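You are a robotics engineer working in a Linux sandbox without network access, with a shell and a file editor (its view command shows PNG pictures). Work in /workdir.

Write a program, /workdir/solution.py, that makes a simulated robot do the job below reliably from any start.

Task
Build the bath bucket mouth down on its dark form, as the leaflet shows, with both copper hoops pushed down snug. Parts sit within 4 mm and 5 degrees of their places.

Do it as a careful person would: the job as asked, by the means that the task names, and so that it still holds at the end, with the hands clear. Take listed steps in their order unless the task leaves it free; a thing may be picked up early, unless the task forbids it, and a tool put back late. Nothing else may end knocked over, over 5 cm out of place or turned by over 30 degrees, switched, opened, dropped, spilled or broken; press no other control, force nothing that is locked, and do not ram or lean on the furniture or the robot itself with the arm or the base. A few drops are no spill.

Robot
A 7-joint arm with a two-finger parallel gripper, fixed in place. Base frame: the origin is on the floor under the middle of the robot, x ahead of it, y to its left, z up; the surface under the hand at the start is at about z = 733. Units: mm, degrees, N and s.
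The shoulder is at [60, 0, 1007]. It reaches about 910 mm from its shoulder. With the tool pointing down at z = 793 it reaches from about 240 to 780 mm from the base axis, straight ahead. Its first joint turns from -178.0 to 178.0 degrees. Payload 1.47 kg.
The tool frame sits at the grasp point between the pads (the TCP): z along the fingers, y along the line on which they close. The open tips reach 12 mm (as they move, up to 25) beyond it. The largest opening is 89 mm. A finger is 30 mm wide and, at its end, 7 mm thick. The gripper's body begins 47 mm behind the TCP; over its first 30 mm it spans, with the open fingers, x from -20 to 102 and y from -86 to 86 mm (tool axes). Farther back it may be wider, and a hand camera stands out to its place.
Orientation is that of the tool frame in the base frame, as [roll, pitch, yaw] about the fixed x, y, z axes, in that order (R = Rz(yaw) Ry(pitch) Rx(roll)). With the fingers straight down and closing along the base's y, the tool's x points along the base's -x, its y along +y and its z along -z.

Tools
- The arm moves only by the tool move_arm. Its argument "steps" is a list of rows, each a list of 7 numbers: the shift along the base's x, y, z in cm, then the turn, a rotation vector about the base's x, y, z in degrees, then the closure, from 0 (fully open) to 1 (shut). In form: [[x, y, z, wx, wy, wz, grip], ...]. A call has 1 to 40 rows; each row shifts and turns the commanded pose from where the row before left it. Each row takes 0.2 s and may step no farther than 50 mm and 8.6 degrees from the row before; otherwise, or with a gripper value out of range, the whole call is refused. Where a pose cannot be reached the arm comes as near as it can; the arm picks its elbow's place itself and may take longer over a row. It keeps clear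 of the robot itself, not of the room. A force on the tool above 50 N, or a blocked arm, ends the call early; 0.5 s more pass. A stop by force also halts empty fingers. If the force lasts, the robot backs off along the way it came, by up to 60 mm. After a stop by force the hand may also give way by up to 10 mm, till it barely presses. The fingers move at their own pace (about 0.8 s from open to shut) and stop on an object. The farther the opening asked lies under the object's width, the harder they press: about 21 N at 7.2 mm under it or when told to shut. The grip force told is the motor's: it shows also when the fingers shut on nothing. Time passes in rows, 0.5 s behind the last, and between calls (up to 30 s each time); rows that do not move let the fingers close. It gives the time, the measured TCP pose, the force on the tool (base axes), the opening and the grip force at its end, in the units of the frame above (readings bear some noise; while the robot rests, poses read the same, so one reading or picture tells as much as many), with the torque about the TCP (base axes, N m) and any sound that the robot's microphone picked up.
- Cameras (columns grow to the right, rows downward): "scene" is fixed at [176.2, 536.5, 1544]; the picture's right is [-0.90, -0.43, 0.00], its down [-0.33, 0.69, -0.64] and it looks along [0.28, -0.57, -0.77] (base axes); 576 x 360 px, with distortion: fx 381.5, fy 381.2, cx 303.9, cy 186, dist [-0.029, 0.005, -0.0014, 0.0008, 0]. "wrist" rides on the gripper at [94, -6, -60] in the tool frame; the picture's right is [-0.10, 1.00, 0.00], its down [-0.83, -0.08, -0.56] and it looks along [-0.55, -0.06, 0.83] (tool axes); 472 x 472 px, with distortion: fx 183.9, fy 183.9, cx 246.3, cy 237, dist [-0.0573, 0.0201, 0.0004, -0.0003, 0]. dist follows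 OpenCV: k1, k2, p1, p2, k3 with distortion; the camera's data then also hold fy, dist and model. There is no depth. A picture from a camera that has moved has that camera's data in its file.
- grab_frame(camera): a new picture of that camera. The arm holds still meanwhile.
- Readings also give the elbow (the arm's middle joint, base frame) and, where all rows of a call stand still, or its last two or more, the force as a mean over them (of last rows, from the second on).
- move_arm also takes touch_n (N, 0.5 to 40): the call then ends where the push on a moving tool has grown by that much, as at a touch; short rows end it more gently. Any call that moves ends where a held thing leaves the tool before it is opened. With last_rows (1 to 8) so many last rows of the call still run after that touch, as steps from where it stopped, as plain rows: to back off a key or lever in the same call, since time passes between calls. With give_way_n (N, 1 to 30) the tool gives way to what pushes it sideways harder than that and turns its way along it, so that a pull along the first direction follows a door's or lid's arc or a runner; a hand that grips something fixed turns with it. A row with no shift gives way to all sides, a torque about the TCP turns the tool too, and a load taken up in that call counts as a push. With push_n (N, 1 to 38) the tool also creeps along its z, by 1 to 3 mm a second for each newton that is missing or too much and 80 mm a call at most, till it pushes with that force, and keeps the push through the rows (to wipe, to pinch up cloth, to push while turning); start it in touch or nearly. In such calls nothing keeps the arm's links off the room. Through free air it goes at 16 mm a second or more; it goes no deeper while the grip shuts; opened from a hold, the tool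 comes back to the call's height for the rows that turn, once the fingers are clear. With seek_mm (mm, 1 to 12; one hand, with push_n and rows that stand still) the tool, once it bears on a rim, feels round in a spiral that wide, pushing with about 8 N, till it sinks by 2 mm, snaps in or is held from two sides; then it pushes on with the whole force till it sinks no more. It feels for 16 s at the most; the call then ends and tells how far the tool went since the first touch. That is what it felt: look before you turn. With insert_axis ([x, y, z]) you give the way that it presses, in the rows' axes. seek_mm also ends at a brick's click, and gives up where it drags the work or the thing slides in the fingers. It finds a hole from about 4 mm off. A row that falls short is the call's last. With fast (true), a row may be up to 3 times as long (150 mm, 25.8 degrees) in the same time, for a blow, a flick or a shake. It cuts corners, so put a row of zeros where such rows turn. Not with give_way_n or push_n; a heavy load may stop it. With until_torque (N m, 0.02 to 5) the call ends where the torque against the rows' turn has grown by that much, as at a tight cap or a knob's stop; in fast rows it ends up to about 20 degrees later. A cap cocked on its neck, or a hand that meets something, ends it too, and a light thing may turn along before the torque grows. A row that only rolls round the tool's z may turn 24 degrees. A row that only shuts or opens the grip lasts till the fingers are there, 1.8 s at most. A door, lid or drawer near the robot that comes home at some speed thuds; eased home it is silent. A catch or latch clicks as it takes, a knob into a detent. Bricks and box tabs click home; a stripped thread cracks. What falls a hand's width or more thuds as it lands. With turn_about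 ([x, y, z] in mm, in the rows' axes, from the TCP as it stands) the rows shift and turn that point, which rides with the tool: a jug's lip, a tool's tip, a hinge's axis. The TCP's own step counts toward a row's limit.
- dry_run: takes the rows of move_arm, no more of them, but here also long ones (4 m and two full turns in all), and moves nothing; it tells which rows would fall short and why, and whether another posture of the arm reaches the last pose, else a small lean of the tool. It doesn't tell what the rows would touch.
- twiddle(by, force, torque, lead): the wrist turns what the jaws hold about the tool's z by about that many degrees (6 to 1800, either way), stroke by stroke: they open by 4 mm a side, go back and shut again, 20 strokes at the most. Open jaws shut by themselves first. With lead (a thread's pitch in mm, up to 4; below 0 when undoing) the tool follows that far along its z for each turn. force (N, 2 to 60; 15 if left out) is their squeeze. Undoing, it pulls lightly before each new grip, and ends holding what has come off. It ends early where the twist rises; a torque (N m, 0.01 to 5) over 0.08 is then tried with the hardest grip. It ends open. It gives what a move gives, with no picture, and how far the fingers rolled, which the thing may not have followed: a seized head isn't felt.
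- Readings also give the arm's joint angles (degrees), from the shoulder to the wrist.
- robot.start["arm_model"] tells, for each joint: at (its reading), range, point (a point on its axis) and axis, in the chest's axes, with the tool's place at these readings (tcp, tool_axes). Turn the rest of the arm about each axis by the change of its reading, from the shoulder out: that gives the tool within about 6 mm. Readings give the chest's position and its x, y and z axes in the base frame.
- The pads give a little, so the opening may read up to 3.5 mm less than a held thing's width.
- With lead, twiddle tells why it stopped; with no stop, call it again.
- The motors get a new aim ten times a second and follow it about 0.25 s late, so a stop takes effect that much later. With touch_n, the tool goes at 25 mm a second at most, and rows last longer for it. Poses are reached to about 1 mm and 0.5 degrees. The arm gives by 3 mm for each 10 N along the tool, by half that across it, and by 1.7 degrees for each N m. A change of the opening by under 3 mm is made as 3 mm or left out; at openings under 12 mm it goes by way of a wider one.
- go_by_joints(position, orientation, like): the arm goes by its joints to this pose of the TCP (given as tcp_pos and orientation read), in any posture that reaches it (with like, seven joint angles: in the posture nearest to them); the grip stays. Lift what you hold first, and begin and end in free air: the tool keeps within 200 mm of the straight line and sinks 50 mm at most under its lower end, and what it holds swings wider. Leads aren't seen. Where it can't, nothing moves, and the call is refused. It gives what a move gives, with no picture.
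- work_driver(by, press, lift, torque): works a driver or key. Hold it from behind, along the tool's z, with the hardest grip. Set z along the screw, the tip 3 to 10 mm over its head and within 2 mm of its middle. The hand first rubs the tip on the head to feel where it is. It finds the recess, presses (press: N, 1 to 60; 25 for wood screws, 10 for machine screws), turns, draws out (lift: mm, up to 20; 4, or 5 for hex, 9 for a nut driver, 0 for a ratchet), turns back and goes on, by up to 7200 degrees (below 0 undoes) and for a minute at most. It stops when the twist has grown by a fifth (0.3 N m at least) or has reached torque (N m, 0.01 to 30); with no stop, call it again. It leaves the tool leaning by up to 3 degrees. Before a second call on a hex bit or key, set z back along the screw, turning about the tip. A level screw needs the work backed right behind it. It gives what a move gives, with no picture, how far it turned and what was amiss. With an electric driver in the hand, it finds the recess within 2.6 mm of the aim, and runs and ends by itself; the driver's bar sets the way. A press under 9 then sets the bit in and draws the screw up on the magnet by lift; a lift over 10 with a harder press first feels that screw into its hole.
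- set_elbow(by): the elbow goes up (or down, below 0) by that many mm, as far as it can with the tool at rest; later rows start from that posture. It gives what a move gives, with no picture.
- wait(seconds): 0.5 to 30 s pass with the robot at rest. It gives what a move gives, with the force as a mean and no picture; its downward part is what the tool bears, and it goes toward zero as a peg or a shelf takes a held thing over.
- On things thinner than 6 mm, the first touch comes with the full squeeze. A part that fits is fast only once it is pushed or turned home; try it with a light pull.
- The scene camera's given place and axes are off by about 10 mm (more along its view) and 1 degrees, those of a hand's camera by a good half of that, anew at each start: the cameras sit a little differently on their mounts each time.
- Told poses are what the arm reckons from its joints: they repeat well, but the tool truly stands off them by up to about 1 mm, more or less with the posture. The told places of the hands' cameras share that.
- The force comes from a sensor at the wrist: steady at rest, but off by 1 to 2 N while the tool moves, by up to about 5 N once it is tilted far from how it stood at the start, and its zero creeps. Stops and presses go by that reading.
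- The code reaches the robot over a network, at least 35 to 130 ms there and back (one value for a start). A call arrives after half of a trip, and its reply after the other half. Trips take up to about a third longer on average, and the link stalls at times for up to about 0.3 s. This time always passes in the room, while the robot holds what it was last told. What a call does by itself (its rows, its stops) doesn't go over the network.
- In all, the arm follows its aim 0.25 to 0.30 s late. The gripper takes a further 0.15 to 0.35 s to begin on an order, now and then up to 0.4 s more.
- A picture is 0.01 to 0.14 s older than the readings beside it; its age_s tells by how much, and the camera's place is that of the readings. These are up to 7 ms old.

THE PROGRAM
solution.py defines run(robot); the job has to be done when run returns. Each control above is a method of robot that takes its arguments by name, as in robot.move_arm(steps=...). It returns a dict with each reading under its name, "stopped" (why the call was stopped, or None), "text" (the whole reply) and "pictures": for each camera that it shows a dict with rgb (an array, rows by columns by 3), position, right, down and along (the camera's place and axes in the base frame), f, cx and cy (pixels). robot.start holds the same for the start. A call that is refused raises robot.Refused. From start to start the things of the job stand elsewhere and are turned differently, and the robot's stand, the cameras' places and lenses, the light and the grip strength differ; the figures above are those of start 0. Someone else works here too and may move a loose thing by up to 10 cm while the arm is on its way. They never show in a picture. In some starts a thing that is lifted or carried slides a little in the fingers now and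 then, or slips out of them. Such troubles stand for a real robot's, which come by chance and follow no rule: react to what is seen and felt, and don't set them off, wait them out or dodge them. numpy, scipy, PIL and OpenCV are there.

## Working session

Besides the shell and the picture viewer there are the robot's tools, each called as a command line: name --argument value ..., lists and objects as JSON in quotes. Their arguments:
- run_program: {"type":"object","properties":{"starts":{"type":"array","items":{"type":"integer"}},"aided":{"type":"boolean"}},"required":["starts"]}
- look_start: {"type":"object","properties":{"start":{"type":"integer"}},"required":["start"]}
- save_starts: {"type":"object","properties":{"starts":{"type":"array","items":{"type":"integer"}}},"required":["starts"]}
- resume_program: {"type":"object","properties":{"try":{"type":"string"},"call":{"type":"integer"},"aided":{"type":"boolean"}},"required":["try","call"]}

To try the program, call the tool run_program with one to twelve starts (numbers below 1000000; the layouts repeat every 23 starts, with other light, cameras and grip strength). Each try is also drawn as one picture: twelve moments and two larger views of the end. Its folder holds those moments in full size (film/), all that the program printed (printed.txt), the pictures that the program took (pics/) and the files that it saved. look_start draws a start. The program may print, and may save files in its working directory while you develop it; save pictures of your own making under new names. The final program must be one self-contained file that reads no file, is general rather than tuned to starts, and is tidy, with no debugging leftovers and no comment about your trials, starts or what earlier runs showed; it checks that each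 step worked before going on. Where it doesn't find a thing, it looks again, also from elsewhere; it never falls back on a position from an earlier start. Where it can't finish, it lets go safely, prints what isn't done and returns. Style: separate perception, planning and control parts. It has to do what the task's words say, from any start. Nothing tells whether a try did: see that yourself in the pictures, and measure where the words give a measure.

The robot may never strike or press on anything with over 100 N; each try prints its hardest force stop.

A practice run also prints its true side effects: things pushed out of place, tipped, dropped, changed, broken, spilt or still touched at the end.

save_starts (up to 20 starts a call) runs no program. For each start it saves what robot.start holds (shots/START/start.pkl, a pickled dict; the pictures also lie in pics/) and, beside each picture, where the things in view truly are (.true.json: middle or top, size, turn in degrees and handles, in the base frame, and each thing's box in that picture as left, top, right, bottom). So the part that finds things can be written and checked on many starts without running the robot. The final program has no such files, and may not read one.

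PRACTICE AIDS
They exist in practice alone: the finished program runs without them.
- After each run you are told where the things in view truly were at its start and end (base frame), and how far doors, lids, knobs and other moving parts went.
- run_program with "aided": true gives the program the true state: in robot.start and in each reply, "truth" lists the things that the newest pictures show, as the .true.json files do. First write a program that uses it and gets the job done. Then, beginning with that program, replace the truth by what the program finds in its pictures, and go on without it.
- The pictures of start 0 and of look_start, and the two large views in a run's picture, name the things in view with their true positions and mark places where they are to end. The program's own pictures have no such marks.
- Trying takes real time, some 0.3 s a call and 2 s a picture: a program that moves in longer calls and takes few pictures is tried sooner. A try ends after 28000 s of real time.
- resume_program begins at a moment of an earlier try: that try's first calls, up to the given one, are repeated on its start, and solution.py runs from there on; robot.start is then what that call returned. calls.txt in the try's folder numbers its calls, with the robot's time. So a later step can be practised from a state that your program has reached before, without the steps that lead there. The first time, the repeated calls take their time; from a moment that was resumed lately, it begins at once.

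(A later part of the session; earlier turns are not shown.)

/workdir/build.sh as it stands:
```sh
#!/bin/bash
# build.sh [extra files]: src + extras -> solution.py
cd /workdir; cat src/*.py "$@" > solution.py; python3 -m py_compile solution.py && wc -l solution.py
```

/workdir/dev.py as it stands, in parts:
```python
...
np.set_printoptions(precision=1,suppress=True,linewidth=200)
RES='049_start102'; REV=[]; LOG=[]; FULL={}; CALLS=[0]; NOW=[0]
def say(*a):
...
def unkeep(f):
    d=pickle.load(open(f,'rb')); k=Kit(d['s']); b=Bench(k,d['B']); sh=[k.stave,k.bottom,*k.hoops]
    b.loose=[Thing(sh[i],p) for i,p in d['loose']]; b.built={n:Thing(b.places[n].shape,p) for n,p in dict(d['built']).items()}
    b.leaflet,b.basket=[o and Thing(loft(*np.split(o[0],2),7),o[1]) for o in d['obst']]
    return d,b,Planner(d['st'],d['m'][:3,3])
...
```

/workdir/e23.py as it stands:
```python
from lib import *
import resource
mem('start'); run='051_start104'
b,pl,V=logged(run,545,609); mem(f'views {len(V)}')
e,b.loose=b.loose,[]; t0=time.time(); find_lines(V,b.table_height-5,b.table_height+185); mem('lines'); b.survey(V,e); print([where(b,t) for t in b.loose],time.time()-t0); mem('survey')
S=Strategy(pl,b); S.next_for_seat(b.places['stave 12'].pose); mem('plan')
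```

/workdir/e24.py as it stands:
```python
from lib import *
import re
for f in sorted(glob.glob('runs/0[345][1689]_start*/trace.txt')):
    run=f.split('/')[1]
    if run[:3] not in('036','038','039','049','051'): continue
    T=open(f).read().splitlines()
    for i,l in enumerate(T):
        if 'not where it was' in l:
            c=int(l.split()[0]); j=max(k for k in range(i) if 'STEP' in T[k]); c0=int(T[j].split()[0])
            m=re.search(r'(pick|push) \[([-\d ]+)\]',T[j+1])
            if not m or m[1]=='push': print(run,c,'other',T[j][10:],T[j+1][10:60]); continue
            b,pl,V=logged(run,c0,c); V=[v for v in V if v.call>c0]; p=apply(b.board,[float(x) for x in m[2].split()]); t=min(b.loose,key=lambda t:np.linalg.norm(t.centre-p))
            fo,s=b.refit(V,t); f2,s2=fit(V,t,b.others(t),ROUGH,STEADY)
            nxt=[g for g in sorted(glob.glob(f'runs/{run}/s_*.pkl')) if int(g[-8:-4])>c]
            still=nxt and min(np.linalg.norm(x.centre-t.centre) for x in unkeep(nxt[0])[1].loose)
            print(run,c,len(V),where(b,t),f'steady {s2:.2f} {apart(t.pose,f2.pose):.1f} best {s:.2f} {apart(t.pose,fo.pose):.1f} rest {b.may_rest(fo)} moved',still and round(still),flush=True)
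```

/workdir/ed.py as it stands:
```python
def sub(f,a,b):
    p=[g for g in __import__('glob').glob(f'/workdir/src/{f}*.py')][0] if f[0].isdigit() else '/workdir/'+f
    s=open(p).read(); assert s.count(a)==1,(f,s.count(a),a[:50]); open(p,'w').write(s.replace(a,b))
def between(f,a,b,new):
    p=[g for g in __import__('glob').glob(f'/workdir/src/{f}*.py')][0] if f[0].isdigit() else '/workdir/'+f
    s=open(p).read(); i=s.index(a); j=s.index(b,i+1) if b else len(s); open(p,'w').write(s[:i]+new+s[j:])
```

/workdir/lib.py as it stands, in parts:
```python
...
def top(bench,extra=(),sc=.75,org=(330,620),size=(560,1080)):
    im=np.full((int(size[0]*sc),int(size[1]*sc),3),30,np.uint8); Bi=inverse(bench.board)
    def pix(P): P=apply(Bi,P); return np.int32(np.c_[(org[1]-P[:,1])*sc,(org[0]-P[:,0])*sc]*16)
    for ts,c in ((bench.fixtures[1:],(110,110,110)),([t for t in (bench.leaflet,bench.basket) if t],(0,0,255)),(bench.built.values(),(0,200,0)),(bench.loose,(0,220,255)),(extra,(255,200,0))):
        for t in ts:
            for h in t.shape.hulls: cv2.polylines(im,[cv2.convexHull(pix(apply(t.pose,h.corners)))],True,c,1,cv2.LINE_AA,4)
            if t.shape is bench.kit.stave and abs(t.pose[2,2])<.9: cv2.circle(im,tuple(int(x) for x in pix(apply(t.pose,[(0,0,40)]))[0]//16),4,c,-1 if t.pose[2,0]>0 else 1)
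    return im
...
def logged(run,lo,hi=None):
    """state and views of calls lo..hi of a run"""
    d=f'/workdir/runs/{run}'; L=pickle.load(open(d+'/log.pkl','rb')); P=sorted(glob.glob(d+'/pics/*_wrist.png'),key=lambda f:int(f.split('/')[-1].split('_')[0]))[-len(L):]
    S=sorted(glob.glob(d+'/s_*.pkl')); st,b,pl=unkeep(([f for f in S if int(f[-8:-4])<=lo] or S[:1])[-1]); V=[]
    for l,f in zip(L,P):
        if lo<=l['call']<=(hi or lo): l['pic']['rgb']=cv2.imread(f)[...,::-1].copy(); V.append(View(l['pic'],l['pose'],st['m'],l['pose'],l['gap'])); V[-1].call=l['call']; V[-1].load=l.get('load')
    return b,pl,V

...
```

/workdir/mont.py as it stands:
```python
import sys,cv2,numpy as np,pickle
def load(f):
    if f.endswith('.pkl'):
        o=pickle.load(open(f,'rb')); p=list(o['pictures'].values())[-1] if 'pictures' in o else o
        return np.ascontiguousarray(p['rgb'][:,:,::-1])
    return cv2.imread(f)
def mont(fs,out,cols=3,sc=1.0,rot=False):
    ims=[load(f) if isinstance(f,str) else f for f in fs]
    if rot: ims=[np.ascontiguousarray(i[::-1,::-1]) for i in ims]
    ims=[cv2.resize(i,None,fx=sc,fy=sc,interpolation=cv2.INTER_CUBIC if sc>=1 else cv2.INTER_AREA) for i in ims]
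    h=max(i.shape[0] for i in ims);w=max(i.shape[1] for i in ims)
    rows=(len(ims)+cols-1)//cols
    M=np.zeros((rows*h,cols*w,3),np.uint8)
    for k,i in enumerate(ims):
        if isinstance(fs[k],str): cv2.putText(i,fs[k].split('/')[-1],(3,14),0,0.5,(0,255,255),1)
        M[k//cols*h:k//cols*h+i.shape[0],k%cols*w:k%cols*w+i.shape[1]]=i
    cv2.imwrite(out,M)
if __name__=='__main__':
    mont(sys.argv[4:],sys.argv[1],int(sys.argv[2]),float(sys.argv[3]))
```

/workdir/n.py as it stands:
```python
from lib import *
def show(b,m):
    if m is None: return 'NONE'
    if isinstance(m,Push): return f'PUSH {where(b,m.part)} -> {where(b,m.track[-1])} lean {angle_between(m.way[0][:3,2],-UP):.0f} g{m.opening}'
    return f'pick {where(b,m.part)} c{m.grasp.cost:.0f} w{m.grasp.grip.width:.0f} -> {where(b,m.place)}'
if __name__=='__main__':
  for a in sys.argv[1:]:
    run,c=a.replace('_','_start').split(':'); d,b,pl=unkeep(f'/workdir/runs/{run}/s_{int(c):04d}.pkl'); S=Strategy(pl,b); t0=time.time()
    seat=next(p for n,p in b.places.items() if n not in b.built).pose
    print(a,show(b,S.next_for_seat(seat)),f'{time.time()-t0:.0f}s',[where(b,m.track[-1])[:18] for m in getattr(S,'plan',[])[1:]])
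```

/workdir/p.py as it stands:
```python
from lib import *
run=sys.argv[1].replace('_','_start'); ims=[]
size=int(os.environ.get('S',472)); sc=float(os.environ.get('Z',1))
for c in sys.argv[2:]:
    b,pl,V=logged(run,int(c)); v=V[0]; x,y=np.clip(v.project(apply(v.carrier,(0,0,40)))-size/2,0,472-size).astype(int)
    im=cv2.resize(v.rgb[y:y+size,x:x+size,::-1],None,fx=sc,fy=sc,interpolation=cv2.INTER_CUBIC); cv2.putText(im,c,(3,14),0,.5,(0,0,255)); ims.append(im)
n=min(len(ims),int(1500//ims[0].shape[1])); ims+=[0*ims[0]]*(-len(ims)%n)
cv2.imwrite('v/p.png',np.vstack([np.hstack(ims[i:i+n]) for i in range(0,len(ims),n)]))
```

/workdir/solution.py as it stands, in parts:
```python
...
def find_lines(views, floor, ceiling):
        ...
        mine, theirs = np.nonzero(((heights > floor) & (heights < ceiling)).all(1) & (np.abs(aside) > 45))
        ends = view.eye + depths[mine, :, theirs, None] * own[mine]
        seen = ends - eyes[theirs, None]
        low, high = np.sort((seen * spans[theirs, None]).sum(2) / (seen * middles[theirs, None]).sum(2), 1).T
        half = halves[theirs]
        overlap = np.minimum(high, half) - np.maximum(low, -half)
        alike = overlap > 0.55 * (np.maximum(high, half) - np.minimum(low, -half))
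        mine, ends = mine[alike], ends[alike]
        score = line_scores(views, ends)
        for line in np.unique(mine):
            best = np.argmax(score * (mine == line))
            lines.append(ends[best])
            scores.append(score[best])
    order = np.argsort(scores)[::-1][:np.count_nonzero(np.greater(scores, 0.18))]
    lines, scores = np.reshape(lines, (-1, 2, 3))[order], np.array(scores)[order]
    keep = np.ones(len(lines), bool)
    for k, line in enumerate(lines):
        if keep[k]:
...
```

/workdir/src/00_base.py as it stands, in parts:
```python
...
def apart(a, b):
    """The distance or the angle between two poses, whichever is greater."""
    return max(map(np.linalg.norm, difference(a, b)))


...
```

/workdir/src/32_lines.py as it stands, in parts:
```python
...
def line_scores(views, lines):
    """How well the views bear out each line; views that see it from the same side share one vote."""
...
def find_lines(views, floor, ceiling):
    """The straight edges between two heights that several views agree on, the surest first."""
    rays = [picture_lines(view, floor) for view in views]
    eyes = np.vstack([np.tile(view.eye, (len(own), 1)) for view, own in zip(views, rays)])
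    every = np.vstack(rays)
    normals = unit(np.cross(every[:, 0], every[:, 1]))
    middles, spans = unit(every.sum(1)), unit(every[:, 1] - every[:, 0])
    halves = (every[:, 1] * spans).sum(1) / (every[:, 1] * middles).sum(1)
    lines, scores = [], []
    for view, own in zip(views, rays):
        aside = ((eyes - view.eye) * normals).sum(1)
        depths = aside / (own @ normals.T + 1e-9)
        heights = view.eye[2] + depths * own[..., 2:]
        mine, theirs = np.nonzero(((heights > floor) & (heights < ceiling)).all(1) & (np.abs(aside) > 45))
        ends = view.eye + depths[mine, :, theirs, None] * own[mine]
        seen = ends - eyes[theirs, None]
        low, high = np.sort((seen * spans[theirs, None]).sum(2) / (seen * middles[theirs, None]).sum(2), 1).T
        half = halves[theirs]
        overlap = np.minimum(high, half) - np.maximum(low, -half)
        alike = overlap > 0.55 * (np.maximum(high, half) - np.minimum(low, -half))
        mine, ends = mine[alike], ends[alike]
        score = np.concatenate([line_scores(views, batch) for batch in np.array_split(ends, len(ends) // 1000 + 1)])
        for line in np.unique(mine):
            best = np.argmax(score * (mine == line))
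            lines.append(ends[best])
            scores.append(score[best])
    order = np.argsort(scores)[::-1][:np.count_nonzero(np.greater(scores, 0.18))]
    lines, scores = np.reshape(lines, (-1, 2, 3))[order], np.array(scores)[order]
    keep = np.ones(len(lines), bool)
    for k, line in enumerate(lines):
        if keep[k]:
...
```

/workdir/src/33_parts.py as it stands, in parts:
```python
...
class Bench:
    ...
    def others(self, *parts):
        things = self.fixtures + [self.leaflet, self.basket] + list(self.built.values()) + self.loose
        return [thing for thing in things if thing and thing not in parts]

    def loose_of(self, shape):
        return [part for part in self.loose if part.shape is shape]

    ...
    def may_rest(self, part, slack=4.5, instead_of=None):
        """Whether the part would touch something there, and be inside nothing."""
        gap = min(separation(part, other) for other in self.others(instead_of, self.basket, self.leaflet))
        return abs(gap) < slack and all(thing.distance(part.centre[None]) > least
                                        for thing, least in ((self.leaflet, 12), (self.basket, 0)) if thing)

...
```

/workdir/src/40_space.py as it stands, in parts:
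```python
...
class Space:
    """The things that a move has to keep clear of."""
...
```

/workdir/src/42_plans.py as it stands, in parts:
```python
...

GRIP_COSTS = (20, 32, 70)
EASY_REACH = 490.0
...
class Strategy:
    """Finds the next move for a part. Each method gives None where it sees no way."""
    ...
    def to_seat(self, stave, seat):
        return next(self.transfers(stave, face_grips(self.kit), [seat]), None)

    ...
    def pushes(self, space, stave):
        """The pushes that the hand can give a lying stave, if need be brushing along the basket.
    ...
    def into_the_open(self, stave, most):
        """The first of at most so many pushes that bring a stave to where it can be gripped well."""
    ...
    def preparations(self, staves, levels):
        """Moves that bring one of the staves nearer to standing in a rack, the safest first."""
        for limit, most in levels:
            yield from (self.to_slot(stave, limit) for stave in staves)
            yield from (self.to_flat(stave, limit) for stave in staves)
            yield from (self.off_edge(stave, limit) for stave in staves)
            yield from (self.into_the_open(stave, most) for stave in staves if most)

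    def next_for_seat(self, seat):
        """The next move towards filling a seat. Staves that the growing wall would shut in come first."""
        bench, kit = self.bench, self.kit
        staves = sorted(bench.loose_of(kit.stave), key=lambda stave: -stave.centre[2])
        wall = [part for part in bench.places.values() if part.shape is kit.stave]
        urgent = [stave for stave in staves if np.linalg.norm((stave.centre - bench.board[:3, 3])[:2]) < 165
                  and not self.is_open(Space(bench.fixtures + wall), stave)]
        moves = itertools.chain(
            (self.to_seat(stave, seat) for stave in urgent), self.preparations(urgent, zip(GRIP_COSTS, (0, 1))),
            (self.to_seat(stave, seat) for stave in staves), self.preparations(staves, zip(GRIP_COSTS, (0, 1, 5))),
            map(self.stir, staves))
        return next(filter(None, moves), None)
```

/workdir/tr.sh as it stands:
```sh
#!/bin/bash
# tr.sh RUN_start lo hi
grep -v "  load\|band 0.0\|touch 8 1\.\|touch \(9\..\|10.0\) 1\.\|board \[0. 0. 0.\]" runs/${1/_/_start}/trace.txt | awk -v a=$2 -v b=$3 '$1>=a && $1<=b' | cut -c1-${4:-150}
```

```bash
cd /workdir && python - <<'E'
from ed import *
sub('32','''        score = np.concatenate([line_scores(views, batch) for batch in np.array_split(ends, len(ends) // 1000 + 1)])
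''','''        score = line_scores(views, ends)
''')
sub('32','''    lines, scores = [], []
    for view, own in zip(views, rays):
''','''    batches = [(view, own[k:k + 50]) for view, own in zip(views, rays) for k in range(0, len(own), 50)]
    lines, scores = [], []
    for view, own in batches:
''')
sub('e24.py',"rest {b.may_rest(fo)} moved',still and round(still),flush=True)","rest {b.may_rest(fo,instead_of=t)} moved',still and round(still),'err',nxt and round(min(apart(x.pose,fo.pose) for x in unkeep(nxt[0])[1].loose),1),flush=True)")
E
python e23.py; python e24.py | grep -v other | cut -c1-140; python - <<'E'
import os; os.chdir('/workdir')
from lib import *
b,pl,V=logged('051_start104',545,609)
print(line_scores(V,np.zeros((0,2,3))).shape)
E
```

```text
start peak 81 now 81
views 21 peak 159 now 159
lines peak 290 now 272
['[-122 -245    9] h-101 x-0.0 z1.0', '[-57 295   6] h50 x0.0 z1.0', '[184 318   0] h121 x-1.0 z0.1'] 27.68760395050049
survey peak 298 now 272
plan peak 298 now 273
036_start41 479 2 [103 238  48] h-82 x0.0 z1.0 steady 0.27 0.7 best 0.36 3.0 rest True moved 6 err 7.4
036_start44 348 2 [  65 -267   49] h-1 x0.2 z1.0 steady 0.15 0.5 best 0.25 179.3 rest True moved 42 err 133.5
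039_start76 300 2 [ 122 -135   49] h-155 x0.2 z1.0 steady 0.13 0.3 best 0.13 0.3 rest True moved 39 err 81.4
039_start90 527 2 [  65 -267   49] h-2 x0.2 z1.0 steady 0.18 1.1 best 0.18 1.1 rest True moved 23 err 48.8
049_start92 506 2 [104 354  49] h91 x0.0 z1.0 steady 0.23 0.6 best 0.59 5.5 rest True moved 4 err 0.5
049_start93 454 2 [197 316  -3] h-135 x-1.0 z-0.0 steady 0.59 0.4 best 0.59 0.4 rest True moved 0 err 0.2
051_start104 473 2 [184 318   0] h121 x-1.0 z0.1 steady 0.58 1.0 best 0.58 1.0 rest True moved 1 err 1.2
051_start104 544 2 [184 318   0] h121 x-1.0 z0.1 steady 0.60 1.2 best 0.60 1.2 rest True moved [] err []
051_start106 522 2 [ 104 -352   49] h94 x0.0 z1.0 steady 0.22 0.4 best 0.55 6.1 rest True moved 4 err 0.8
051_start111 750 2 [ -55 -310    9] h-139 x0.0 z1.0 steady 0.03 0.7 best 0.03 0.7 rest True moved 92 err 91.2
051_start112 559 7 [ -54 -158    5] h164 x-1.0 z-0.0 steady 0.58 1.0 best 0.58 1.0 rest True moved 0 err 0.8
051_start113 348 2 [  65 -267   49] h-1 x0.2 z1.0 steady 0.12 1.0 best 0.31 178.1 rest False moved 42 err 166.6
(0,)
```

```bash
cd /workdir && sed -i "s/RES='049_start102'/RES='051_start104'/" dev.py && ./build.sh dev.py
```

```text
2529 solution.py
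```

resume_program --try "051_start104" --call 466

```text
start 104: the program ran to its end; ended at 1497 s after 474 calls; force stops 0; side effects: none; picture: runs/053_start104/film.png
truly, at the start (base frame, mm): bucket bottom middle [182.0, 502.0, 826.0], turned -135.0 degrees; bucket stave middle [374.0, 546.0, 798.0], turned 135.0 degrees; bucket stave middle [346.0, 574.0, 798.0], turned 135.0 degrees; bucket stave middle [318.0, 602.0, 798.0], turned 135.0 degrees; bucket stave middle [317.0, 711.0, 746.0], turned -91.0 degrees; bucket stave middle [263.0, 658.0, 798.0], turned 135.0 degrees; bucket stave middle [235.0, 686.0, 798.0], turned 135.0 degrees; bucket stave middle [610.0, 310.0, 798.0], turned -45.0 degrees; bucket stave middle [637.0, 282.0, 798.0], turned -45.0 degrees; bucket stave middle [665.0, 254.0, 798.0], turned -45.0 degrees; bucket stave middle [693.0, 226.0, 798.0], turned -45.0 degrees; bucket stave middle [721.0, 198.0, 798.0], turned -45.0 degrees; bucket stave middle [748.0, 170.0, 798.0], turned -45.0 degrees; large copper hoop middle [167.0, 520.0, 754.0], turned 63.0 degrees; small copper hoop middle [501.0, 94.0, 754.0], turned 34.0 degrees; bucket form middle [415.0, 352.0, 790.0], turned -45.0 degrees
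truly, at the end (base frame, mm): bucket bottom middle [415.0, 352.0, 839.0], turned 15.0 degrees; bucket stave middle [500.0, 374.0, 810.0], turned 15.0 degrees; bucket stave middle [330.0, 375.0, 810.0], turned 165.0 degrees; bucket stave middle [353.0, 415.0, 810.0], turned 135.0 degrees; bucket stave middle [330.0, 329.0, 810.0], turned -165.0 degrees; bucket stave middle [500.0, 329.0, 810.0], turned -15.0 degrees; bucket stave middle [477.0, 289.0, 811.0], turned -45.0 degrees; bucket stave middle [352.0, 289.0, 810.0], turned -135.0 degrees; bucket stave middle [392.0, 267.0, 810.0], turned -105.0 degrees; bucket stave middle [438.0, 437.0, 810.0], turned 75.0 degrees; bucket stave middle [393.0, 437.0, 810.0], turned 105.0 degrees; bucket stave middle [478.0, 414.0, 810.0], turned 45.0 degrees; bucket stave middle [438.0, 266.0, 810.0], turned -75.0 degrees; large copper hoop middle [415.0, 352.0, 786.0], turned -134.0 degrees; small copper hoop middle [415.0, 352.0, 837.0], turned -161.0 degrees; bucket form middle [415.0, 352.0, 790.0], turned -45.0 degrees
resumed 051_start104/s_0467.pkl
Trouble: the part is not between the fingers.
Trouble: the part in the hand is not seen where it should be.
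missing 0
```

```bash
cd /workdir; awk '$1<800' runs/053_start104/trace.txt | grep -v "band 0.0\|board \[0" | cut -c1-200
```

```text
 468     0 STEP stave 12
 468     0  pick [184 318   0] h121 x-1.0 z0.1 c54 -> [  93 -251   30] h180 x-1.0 z0.0
 474   714   seen 0.63 [0.3 0.6 0.1] [0.5 0.1 0.2] [184 318   0] h121 x-1.0 z0.1
 479   723   touch 10.0 16.37 [-0.3  1.9  0.1] stopped in row 6: the held thi
 480   725 TROUBLE the part is not between the fingers
 545   801   review 6 [] 12 0.59 r -0.01 t 0.12 max [0.9 1.  0.3]
 545   801 survey 12 ['[-122 -245   10] h-107 x-0.0 z1.0', '[-57 296   9] h55 x0.0 z1.0', '[187 316   0] h122 x-1.0 z0.1'] 3
 545   801 STEP stave 12
 545   801  pick [187 316   0] h122 x-1.0 z0.1 c56 -> [  93 -290   30] h180 x-1.0 z0.0
 551   839   seen 0.6 [0.1 1.1 0.3] [ 0.3 -0.1  0.1] [186 316   0] h122 x-1.0 z0.1
 556   848   touch 10.0 5.84 [-0.4  1.8  0. ] 
 556   848  picked True 47.7 51.97 [-0.4  1.8  0. ]
 561   858   load 0.22 [-2.9 -0.6 -3.6] [-0.1  1.7 -0.2]
 561   858 TROUBLE the part in the hand is not seen where it should be
 566   872   touch 5 6.04 [-0.7  1.6  0.7] stopped in row 13: the force o
 633   948   review 6 [] 12 0.58 r -0.05 t 0.05 max [0.8 1.  0.3]
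 633   948 survey 12 ['[-122 -245   10] h-93 x-0.0 z1.0', '[-57 295   9] h63 x0.0 z1.0', '[185 310   1] h135 x-1.0 z0.1'] 3
 633   948 STEP stave 12
 633   948  pick [185 310   1] h135 x-1.0 z0.1 c23 -> [  93 -212   30] h180 x-1.0 z0.0
 639   982   seen 0.65 [0.2 0.6 0.2] [0.4 0.2 0.5] [185 309   1] h134 x-1.0 z0.1
 641   986   touch 8 1.35 [-0.4  1.5  0.4] 
 644   992  picked True 48.3 47.96 [-0.6  1.3 -0.1]
 648  1000   load 0.78 [1.  0.2 0.1] [0.4 0.1 0.3]
 650  1003   touch 3 4.13 [-1.   0.3  0.6] stopped in row 3: the force on
 652  1006 STEP stave 12
 652  1006  pick [  94 -212   29] h180 x-1.0 z-0.0 c8 -> [ 108 -367   52] h90 x0.0 z1.0
 659  1018   seen 0.86 [ 4.7 -0.6 -1.5] [-1.3  0.1  0.5] [  95 -212   25] h-179 x-1.0 z-0.0
 664  1027   touch 10.0 1.37 [-1.1  0.5 -0.2] 
 664  1027  picked True 47.2 47.15 [-1.1  0.5 -0.2]
 669  1034   load 0.67 [ 0.6  0.  -0.8] [ 0.1 -0.1 -2.4]
 671  1036   load 0.67 [ 0.3 -0.2 -0.5] [-0.  -0.  -0.4]
 674  1043   touch 5 1.31 [0.2 2.  2.4] 
 676  1046 STEP stave 12
 676  1046  pick [ 108 -367   52] h97 x0.0 z1.0 c0 -> [-78  42  63] h-30 x0.1 z1.0
 699  1079   seen 0.64 [-4.3  4.3 -0.3] [-0.1 -6.  -0.3] [ 113 -363   52] h91 x0.1 z1.0
 701  1083   touch 8 1.23 [-0.7  0.7 -0.2] 
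 704  1088  picked True 10.7 10.65 [-0.8  0.4 -0.4]
 708  1097   load 0.78 [-0.4  0.3  0.5] [-0.2  0.2 -0.2]
 709  1100   touch 4 1.54 [-0.9  0.1 -0.4] 
 710  1100   load 0.51 [ 0.2  0.3 -0. ] [ 0.3 -0.1  0. ]
 736  1131   review 6 [] 13 0.59 r -0.01 t 0.04 max [0.7 0.7 0.4]
 736  1131 STEP the large hoop
 736  1131  pick [-57 295   9] h63 x0.0 z1.0 c0 -> [  0   0 119] h0 x0.0 z1.0
 742  1150   seen 0.49 [ 0.4 -1.2 -0.1] [0.9 0.7 0. ] [-58 294   9] h18 x-0.0 z1.0
 747  1158  picked True 4.0 3.45 [-0.6  0.2 -1.9]
 751  1166   load 0.52 [ 0.7  1.2 -9.2] [ 1.2 -4.8 -0.4]
 754  1170   load 0.51 [-0.  -0.  -0.1] [-0.  -0.2  0.1]
 757  1173   load 0.53 [-0.1 -0.   0. ] [-0.   0.   0.1]
 761  1180   touch 4 1.14 [-0.4 -0.1 -2.3] 
 782  1205   band 0.24 h -3.0 [0.5 1. ]
 782  1205   review 6 [] 13 0.49 r -0.13 t -0.12 max [0.6 0.7 0.4]
 782  1205 STEP the large hoop
 789  1234   touch 3 2.29 [-1.1 -0.2  0. ] stopped in row 12: the force o
 798  1251   touch 3 3.31 [-1.  -0.3 -0.2] stopped in row 9: the force on
```

```bash
cd /workdir && for f in runs/0[45]*/trace.txt; do grep -H -A7 -E " pick .* c(4[0-9]|5[0-9]|6[0-9]) " $f | grep -E "pick|TROUBLE|load|touch 10" | sed 's/runs.//; s/.trace.txt.//' | cut -c1-130; done | head -70
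```

```text
049_start102 645  1137  pick [163 258   3] h-88 x1.0 z-0.0 c54 -> [ 108 -252   31] h-90 x1.0 z0.0
049_start102 651  1157 TROUBLE the part is not between the fingers
049_start102 652  1158 TROUBLE a move was stopped: stopped in row 3: the held thing left the tool; the commanded pose is now the m
049_start102 716  1225  pick [163 257   3] h-89 x1.0 z0.0 c69 -> [ 108 -291   31] h90 x1.0 z0.0
049_start102 725  1266 TROUBLE the fingers met something on their way in
049_start96 597   872  pick [ 18 470  -3] h128 x1.0 z-0.0 c54 -> [ 109 -253   31] h-90 x1.0 z0.0
049_start96 609   894   touch 10.0 1.88 [-0.2 -0.2 -0.3] 
049_start96 609   894  picked True 49.3 50.59 [-0.2 -0.2 -0.3]
049_start96 614   904   load 0.32 [0.4 0.1 0.3] [-0.1  0.7 -0.2]
049_start96 614   904 TROUBLE the part in the hand is not seen where it should be
051_start104 389   595  pick [184 324   0] h118 x-1.0 z0.1 c56 -> [  93 -251   30] h180 x-1.0 z0.0
051_start104 401   618   touch 10.0 11.01 [-0.3  1.5  0.7] stopped in row 8: the held thi
051_start104 402   619 TROUBLE the part is not between the fingers
051_start104 467   699  pick [184 318   0] h121 x-1.0 z0.1 c56 -> [  93 -290   30] h180 x-1.0 z0.0
051_start104 473   737 TROUBLE a part is not where it was
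051_start104 538   814  pick [184 318   0] h121 x-1.0 z0.1 c56 -> [  93 -290   30] h180 x-1.0 z0.0
051_start104 544   852 TROUBLE a part is not where it was
053_start104 468     0  pick [184 318   0] h121 x-1.0 z0.1 c54 -> [  93 -251   30] h180 x-1.0 z0.0
053_start104 479   723   touch 10.0 16.37 [-0.3  1.9  0.1] stopped in row 6: the held thi
053_start104 480   725 TROUBLE the part is not between the fingers
053_start104 545   801  pick [187 316   0] h122 x-1.0 z0.1 c56 -> [  93 -290   30] h180 x-1.0 z0.0
053_start104 556   848   touch 10.0 5.84 [-0.4  1.8  0. ] 
053_start104 556   848  picked True 47.7 51.97 [-0.4  1.8  0. ]
053_start104 561   858   load 0.22 [-2.9 -0.6 -3.6] [-0.1  1.7 -0.2]
053_start104 561   858 TROUBLE the part in the hand is not seen where it should be
```

```bash
cd /workdir && python p.py 053_104 551 561 648 && cat > e25.py <<'E'
from lib import *
from n import show
ims=[]
for run,c in (('051_start104',389),('053_start104',545)):
    d,b,pl=unkeep(f'/workdir/runs/{run}/s_{c:04d}.pkl'); S=Strategy(pl,b); t=b.loose_of(b.kit.stave)[0]; sp=Space(b.others(t))
    t0=time.time(); print(show(b,S.into_the_open(t,5)),time.time()-t0)
    for m in S.pushes(sp,t): print('  ',show(b,m))
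    ims.append(top(b,sc=1.5,size=(400,450)))
cv2.imwrite('v/a.png',np.hstack(ims))
E
python e25.py
```

```text
PUSH [184 324   0] h118 x-1.0 z0.1 -> [222 253   0] h118 x-1.0 z0.1 lean 20 g44 6.398435354232788
   PUSH [184 324   0] h118 x-1.0 z0.1 -> [194 306   0] h118 x-1.0 z0.1 lean 20 g44
   PUSH [184 324   0] h118 x-1.0 z0.1 -> [203 288   0] h118 x-1.0 z0.1 lean 20 g44
   PUSH [184 324   0] h118 x-1.0 z0.1 -> [213 271   0] h118 x-1.0 z0.1 lean 20 g44
   PUSH [184 324   0] h118 x-1.0 z0.1 -> [222 253   0] h118 x-1.0 z0.1 lean 20 g44
   PUSH [184 324   0] h118 x-1.0 z0.1 -> [231 236   0] h118 x-1.0 z0.1 lean 20 g44
   PUSH [184 324   0] h118 x-1.0 z0.1 -> [192 305   0] h123 x-1.0 z0.1 lean 20 g44
   PUSH [184 324   0] h118 x-1.0 z0.1 -> [202 288   0] h127 x-1.0 z0.1 lean 20 g44
   PUSH [184 324   0] h118 x-1.0 z0.1 -> [213 271   0] h131 x-1.0 z0.1 lean 20 g44
   PUSH [184 324   0] h118 x-1.0 z0.1 -> [195 307   0] h114 x-1.0 z0.1 lean 20 g44
   PUSH [184 324   0] h118 x-1.0 z0.1 -> [204 289   0] h109 x-1.0 z0.1 lean 20 g44
   PUSH [184 324   0] h118 x-1.0 z0.1 -> [212 270   0] h105 x-1.0 z0.1 lean 27 g0
   PUSH [184 324   0] h118 x-1.0 z0.1 -> [174 319   0] h109 x-1.0 z0.1 lean 20 g0
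   PUSH [184 324   0] h118 x-1.0 z0.1 -> [193 329   0] h127 x-1.0 z0.1 lean 10 g0
   PUSH [184 324   0] h118 x-1.0 z0.1 -> [201 336   0] h137 x-1.0 z0.1 lean 10 g0
   PUSH [184 324   0] h118 x-1.0 z0.1 -> [208 345   0] h146 x-1.0 z0.1 lean 20 g0
   PUSH [184 324   0] h118 x-1.0 z0.1 -> [214 354   0] h155 x-1.0 z0.1 lean 20 g0
   PUSH [184 324   0] h118 x-1.0 z0.1 -> [218 364   0] h164 x-1.0 z0.1 lean 27 g0
PUSH [187 316   0] h122 x-1.0 z0.1 -> [229 249   0] h122 x-1.0 z0.1 lean 20 g44 6.543417453765869
   PUSH [187 316   0] h122 x-1.0 z0.1 -> [197 299   0] h122 x-1.0 z0.1 lean 20 g44
   PUSH [187 316   0] h122 x-1.0 z0.1 -> [208 282   0] h122 x-1.0 z0.1 lean 20 g44
   PUSH [187 316   0] h122 x-1.0 z0.1 -> [218 266   0] h122 x-1.0 z0.1 lean 20 g44
   PUSH [187 316   0] h122 x-1.0 z0.1 -> [229 249   0] h122 x-1.0 z0.1 lean 20 g44
   PUSH [187 316   0] h122 x-1.0 z0.1 -> [239 232   0] h122 x-1.0 z0.1 lean 20 g44
   PUSH [187 316   0] h122 x-1.0 z0.1 -> [196 299   0] h126 x-1.0 z0.1 lean 20 g44
   PUSH [187 316   0] h122 x-1.0 z0.1 -> [207 282   0] h131 x-1.0 z0.1 lean 20 g44
   PUSH [187 316   0] h122 x-1.0 z0.1 -> [219 266   0] h135 x-1.0 z0.1 lean 20 g44
   PUSH [187 316   0] h122 x-1.0 z0.1 -> [198 300   0] h117 x-1.0 z0.1 lean 20 g44
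   PUSH [187 316   0] h122 x-1.0 z0.1 -> [209 283   0] h113 x-1.0 z0.1 lean 20 g44
   PUSH [187 316   0] h122 x-1.0 z0.1 -> [218 265   0] h109 x-1.0 z0.1 lean 27 g0
   PUSH [187 316   0] h122 x-1.0 z0.1 -> [175 333   0] h117 x-1.0 z0.1 lean 10 g0
   PUSH [187 316   0] h122 x-1.0 z0.1 -> [177 311   0] h113 x-1.0 z0.1 lean 20 g0
   PUSH [187 316   0] h122 x-1.0 z0.1 -> [167 308   0] h103 x-1.0 z0.1 lean 20 g0
   PUSH [187 316   0] h122 x-1.0 z0.1 -> [195 323   0] h131 x-1.0 z0.1 lean 10 g0
   PUSH [187 316   0] h122 x-1.0 z0.1 -> [203 330   0] h140 x-1.0 z0.1 lean 10 g0
   PUSH [187 316   0] h122 x-1.0 z0.1 -> [209 339   0] h149 x-1.0 z0.1 lean 20 g0
   PUSH [187 316   0] h122 x-1.0 z0.1 -> [214 349   0] h159 x-1.0 z0.1 lean 20 g0
   PUSH [187 316   0] h122 x-1.0 z0.1 -> [218 359   0] h168 x-1.0 z0.1 lean 27 g0
```

```bash
cd /workdir && ls -d runs/04[0-8]*; for f in runs/039_start81 runs/04[0-8]_start81; do echo $f; grep -E "push|pick |TROUBLE|seen" $f/trace.txt | grep -B1 -A3 -E "push|TROUBLE| c[3-6][0-9] " | head -24 | cut -c1-130; done; echo; for f in runs/049*/trace.txt runs/051*/trace.txt; do awk -v f=${f:5:12} '/ push /{p=$0;c=$1;next} p&&/touch 7/{t=$5} p&&(/ seen /||/TROUBLE/){ if($1-c>22||/TROUBLE/){sub(/.*push /,"",p); s=$0; sub(/.*\] \[.*\] \[/,"[",s); gsub(/ x-?[01]\.[0-9] z-?[01]\.[0-9]/,"",p); print f,p," => ",s}; p=""}' $f; done | cut -c1-150
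```

```text
runs/040_start89
runs/041_start90
runs/042_start81
runs/043_start89
runs/044_start89
runs/045_start21
runs/045_start89
runs/046_start89
runs/047_start89
runs/048_start89
runs/039_start81
 204   304   seen 0.82 [ 0.  -0.1 -0.1] [-0.2  0.3 -0.4] [ 108 -167   52] h91 x0.1 z1.0
 210   314 TROUBLE a move was stopped: stopped in row 7: the held thing left the tool; the commanded pose is now the measured one
 274   381  pick [108 364  52] h-92 x0.1 z1.0 c0 -> [  2 -89  63] h90 x0.1 z1.0
 280   420   seen 0.8 [-0.1 -0.2 -0.1] [0.2 0.2 0.1] [108 364  52] h-90 x0.1 z1.0
 297   445  pick [108 324  52] h-92 x0.1 z1.0 c0 -> [ 46 -76  63] h120 x0.1 z1.0
--
 424   616   seen 0.76 [-0.3  0.4  0. ] [ 0.1 -0.2  0.1] [ 108 -324   52] h90 x0.1 z1.0
 441   643  push [184 324   0] h118 x-1.0 z0.1 -> [202 264   0] h149 x-1.0 z0.1 lean 20 g0
 461   674   seen 0.74 [ 0.   0.2 -0.1] [ 0.2 -0.1  0.1] [184 324   0] h118 x-1.0 z0.1
 461   674  push [184 324   0] h118 x-1.0 z0.1 -> [202 263   0] h149 x-1.0 z0.1 lean 20 g0
 488   724   seen 0.67 [  1.3  -2.  -34.9] [ -8.9   2.7 -10.5] [202 294  -3] h127 x-1.0 z-0.0
 488   724  pick [202 294  -3] h127 x-1.0 z-0.0 c23 -> [  93 -290   30] h-180 x-1.0 z0.0
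 503   760  pick [  93 -290   26] h180 x-1.0 z-0.0 c8 -> [ 108 -367   52] h90 x0.0 z1.0
--
 550   829   seen 0.67 [-4.4  0.2  0.8] [-0.1 -6.1  0.2] [ 108 -363   52] h90 x0.1 z1.0
 567   856 TROUBLE no stave that can be gripped is in sight
 632   961 TROUBLE no stave that can be gripped is in sight
 696  1057 TROUBLE no stave that can be gripped is in sight
 760  1154 TROUBLE no stave that can be gripped is in sight
 824  1245 TROUBLE no stave that can be gripped is in sight
 888  1341 TROUBLE no stave that can be gripped is in sight
 952  1440 TROUBLE no stave that can be gripped is in sight
1016  1532 TROUBLE no stave that can be gripped is in sight
runs/042_start81
 568     0  push [ 158 -115   20] h54 x0.6 z-0.2 -> [137 -82  20] h10 x0.6 z-0.2 lean 0 g0
 588   910   seen 0.75 [-0.  -0.   0.2] [-0.1  0.4  0.4] [ 158 -115   20] h54 x0.6 z-0.2
 588   910  push [ 158 -115   20] h54 x0.6 z-0.2 -> [137 -82  20] h10 x0.6 z-0.2 lean 0 g0
 615   977   seen 0.8 [ 1.9 -3.3 -2.7] [-12.   -1.3  10.2] [ 154 -115   19] h45 x0.7 z-0.0
 615   977  push [ 154 -115   19] h45 x0.7 z-0.0 -> [140 -89  19] h12 x0.7 z-0.0 lean 0 g0
 642  1043   seen 0.48 [ 22.4 -19.2  -5.7] [172.4  -2.8   2.7] [129 -98  22] h-143 x0.8 z-0.0
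 642  1043  push [129 -98  22] h-143 x0.8 z-0.0 -> [  49 -159   22] h-143 x0.8 z-0.0 lean 10 g0
 669  1108   seen 0.47 [-1.2  0.6  3.5] [-177.4    0.5   -1.4] [ 126 -101   21] h39 x0.8 z-0.0
 669  1108  push [ 126 -101   21] h39 x0.8 z-0.0 -> [  49 -163   21] h39 x0.8 z-0.0 lean 0 g0
 696  1176   seen 0.46 [-0.   0.1  0.1] [0.  0.1 0. ] [ 127 -101   21] h39 x0.8 z-0.0
 696  1176  push [ 127 -101   21] h39 x0.8 z-0.0 -> [  49 -163   21] h39 x0.8 z-0.0 lean 0 g0
 723  1245   seen 0.47 [-0.2  0.2 -0.2] [0.  0.1 0.2] [ 127 -101   21] h39 x0.8 z-0.0
 723  1245  push [ 127 -101   21] h39 x0.8 z-0.0 -> [  49 -164   21] h39 x0.8 z-0.0 lean 0 g0
 750  1313   seen 0.45 [-0.2 -0.2 -0. ] [-0.  -0.1  0.3] [ 127 -101   21] h39 x0.8 z-0.0
 750  1313  push [ 127 -101   21] h39 x0.8 z-0.0 -> [  49 -164   21] h39 x0.8 z-0.0 lean 0 g0
 777  1381   seen 0.47 [0.1 0.1 0.3] [-0.   0.1  0.1] [ 127 -101   21] h39 x0.8 z-0.0
 777  1381  push [ 127 -101   21] h39 x0.8 z-0.0 -> [  49 -164   21] h39 x0.8 z-0.0 lean 0 g0
 804  1449   seen 0.45 [ 0.1  0.1 -0.1] [-0.  0.  0.] [ 127 -101   21] h39 x0.8 z-0.0
 804  1449  push [ 127 -101   21] h39 x0.8 z-0.0 -> [  49 -164   21] h39 x0.8 z-0.0 lean 0 g0
 831  1516   seen 0.46 [-0.2  0.1  0.1] [-0.1  0.1  0.2] [ 127 -101   21] h39 x0.8 z-0.0
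 831  1516  push [ 127 -101   21] h39 x0.8 z-0.0 -> [  49 -164   21] h39 x0.8 z-0.0 lean 0 g0
 858  1584   seen 0.46 [-0.1 -0.2 -0. ] [ 0.  -0.   0.1] [ 127 -101   21] h39 x0.8 z-0.0
 858  1584  push [ 127 -101   21] h39 x0.8 z-0.0 -> [  49 -164   21] h39 x0.8 z-0.0 lean 0 g0
 885  1654   seen 0.47 [-0.1 -0.1  0. ] [-0.  0.  0.] [ 127 -101   20] h39 x0.8 z-0.0

049_start102 [164 222   3] h-96 -> [160 202   3] h-92 lean 10 g0  =>  [165 202   2] h-89 x1.0 z-0.0
049_start102 [212 291  -3] h-62 -> [230 303  -3] h-44 lean 20 g0  =>  [230 305  -3] h-50 x1.0 z0.0
049_start102 [230 305  -3] h-50 -> [211 279  -3] h-22 lean 34 g0  =>  [202 284  -3] h-49 x1.0 z-0.0
049_start102 [202 284  -3] h-49 -> [221 310  -3] h-22 lean 34 g44  =>  [219 310  -3] h-22 x1.0 z-0.0
049_start102 [164 201   2] h-89 -> [163 261   2] h-89 lean 0 g0  =>  [163 258   3] h-88 x1.0 z-0.0
049_start102 [162 257   3] h-89 -> [160 357   3] h-89 lean 10 g0  =>   836  1462 TROUBLE a part is not where it was
049_start102 [173 345  -2] h-93 -> [172 325  -2] h-93 lean 34 g0  =>  [174 326  -2] h-92 x1.0 z-0.0
049_start102 [174 326  -2] h-92 -> [176 346  -2] h-88 lean 10 g0  =>  [175 345  -2] h-89 x1.0 z-0.0
049_start102 [175 345  -2] h-89 -> [176 265  -2] h-89 lean 48 g0  =>  [176 266  -2] h-89 x1.0 z-0.0
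049_start102 [176 266  -2] h-89 -> [177 286  -2] h-85 lean 10 g0  =>  [177 285  -2] h-86 x1.0 z-0.0
049_start102 [177 285  -2] h-86 -> [180 225  -2] h-100 lean 20 g0  =>  [183 221  -3] h-93 x1.0 z0.0
049_start102 [183 221  -3] h-93 -> [184 241  -3] h-93 lean 20 g0  =>  [184 240  -3] h-93 x1.0 z-0.0
049_start93/ [ 33 148  16] h167 -> [-64 170  16] h167 lean 0 g0  =>  [ 20 161   7] h160 x1.0 z-0.0
049_start95/ [147 402  -3] h-10 -> [ 88 412  -3] h-10 lean 0 g0  =>  [ 89 414  -3] h-11 x-1.0 z0.0
051_start109 [156 385   1] h150 -> [ 70 434   1] h150 lean 27 g0  =>  [ 73 433  -3] h155 x-1.0 z0.0
051_start110 [168 323  -2] h82 -> [198 312  -2] h54 lean 48 g0  =>   582   860 TROUBLE a part is not where it was
051_start110 [168 323  -2] h82 -> [198 312  -2] h54 lean 48 g0  =>  [192 313  -3] h65 x-1.0 z-0.0
051_start110 [192 313  -3] h65 -> [207 350  -3] h57 lean 20 g0  =>  [209 351  -3] h57 x-1.0 z-0.0
051_start112 [  76 -120    6] h49 -> [  64 -136    6] h45 lean 10 g0  =>  [  64 -136    6] h48 x1.0 z-0.0
051_start112 [225 403  -3] h-9 -> [284 394  -3] h5 lean 20 g0  =>  [264 392  -2] h-3 x1.0 z-0.0
051_start112 [264 392  -2] h-3 -> [305 389  -2] h6 lean 20 g0  =>  [299 389  -2] h3 x1.0 z-0.0
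051_start112 [299 389  -2] h3 -> [304 368  -2] h22 lean 48 g0  =>  [300 357  -3] h5 x1.0 z-0.0
```

View /workdir/v/p.png

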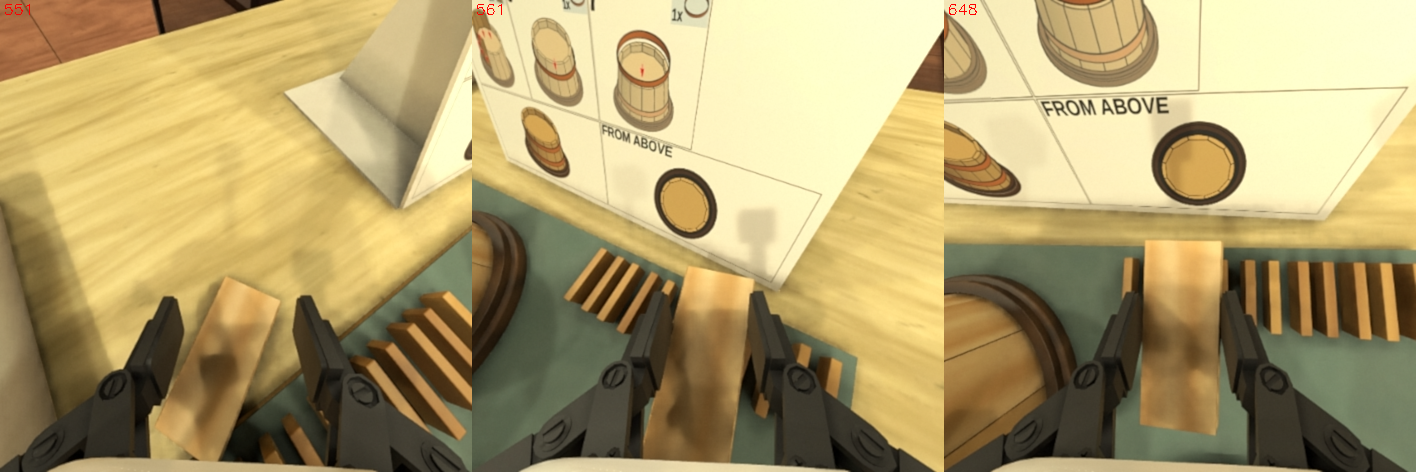

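```bash
cd /workdir && python - <<'E'
from ed import *
sub('42','GRIP_COSTS = (20, 32, 70)','GRIP_COSTS = (20, 32, 45, 70)')
sub('42','''            (self.to_seat(stave, seat) for stave in staves), self.preparations(staves, zip(GRIP_COSTS, (0, 1, 5))),
''','''            (self.to_seat(stave, seat) for stave in staves), self.preparations(staves, zip(GRIP_COSTS, (0, 1, 5, 0))),
''')
E
awk 'length>120{print FILENAME": "FNR": "length}' src/*.py; time python t.py 4 12 3 7 17 18 20 22 | cut -c1-220; python n.py 051_104:389 049_96:597 049_102:645; ./tr.sh 049_96 500 760 | grep -E "pick |push|TROUBLE"; for r in 036_start27 038_start50 039_start73; do ls -d runs/*_${r#*_} | tail -1; done
```

```text
4 16s B-60 ..........F[u 28 b-45 r0 o5] S[u 8] 20 PUSH[20 -0 l20 g0] PUSH[22 -18 l20 g0] F[u 5] S[u 8] 20 
12 15s B60 ...........PUSH[80 0 l20 g44] PUSH[22 18 l20 g0] S[d 8] .
3 11s B60 ..........S[d 8] .PUSH[60 0 l0 g0] F[d 8] S[d 8] .
7 8s B-60 ........S[d 10] .S[d 13] .F[d 19 b-14 r-4 o14] S[d 10] .PUSH[40 9 l48 g0] S[d 13] .
17 8s B-60 ..........F[d 5] S[d 11] .PUSH[100 0 l27 g0] S[d 10] .
18 11s B-60 ...10 .....F[d 6] S[d 10] .F[d 26 b-35 r4 o14] S[d 12] .PUSH[32 -28 l48 g0] F[d 12] S[d 12] .
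20 21s B-60 F[u 24 b-55 r0 o9] ........S[d 8] .S[u 6] .F[d 0] S[d 8] .PUSH[60 13 l20 g0] PUSH[32 28 l41 g0] F[u 7] S[u 6] .
22 9s B60 .........S[u 8] 10 S[d 10] 10 PUSH[40 0 l0 g0] S[d 8] .
051_104:389 PUSH [184 324   0] h118 x-1.0 z0.1 -> [222 253   0] h118 x-1.0 z0.1 lean 20 g44 10s []
049_96:597 PUSH [ 18 470  -3] h128 x1.0 z-0.0 -> [  6 485  -3] h128 x1.0 z-0.0 lean 20 g0 9s []
049_102:645 PUSH [163 258   3] h-88 x1.0 z-0.0 -> [164 218   3] h-88 x1.0 z-0.0 lean 20 g0 37s []
 522   757  pick [214 346  -3] h-5 x1.0 z-0.0 c30 -> [ 109 -253   31] h-90 x1.0 z0.0
 542   794  pick [ 109 -253   26] h-90 x1.0 z-0.0 c8 -> [ 109 -374   52] h-90 x0.0 z1.0
 573   836  pick [ 108 -374   51] h-95 x0.0 z1.0 c0 -> [-47  76  64] h-60 x0.1 z1.0
 597   872  pick [ 18 470  -3] h128 x1.0 z-0.0 c54 -> [ 109 -253   31] h-90 x1.0 z0.0
 614   904 TROUBLE the part in the hand is not seen where it should be
 686   993  pick [-79 -45  64] h28 x0.1 z1.0 c0 -> [-76 -47  64] h30 x0.1 z1.0
 718  1057  pick [-48 -77  64] h61 x0.1 z1.0 c0 -> [-43 -79  64] h60 x0.1 z1.0
 750  1103  pick [ -3 -91  64] h96 x0.1 z1.0 c0 -> [  2 -90  64] h90 x0.1 z1.0
runs/035_start27
runs/039_start73
real	0m53.589s
user	1m38.933s
sys	0m0.083s
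ls: cannot access 'runs/*_start50': No such file or directory
```

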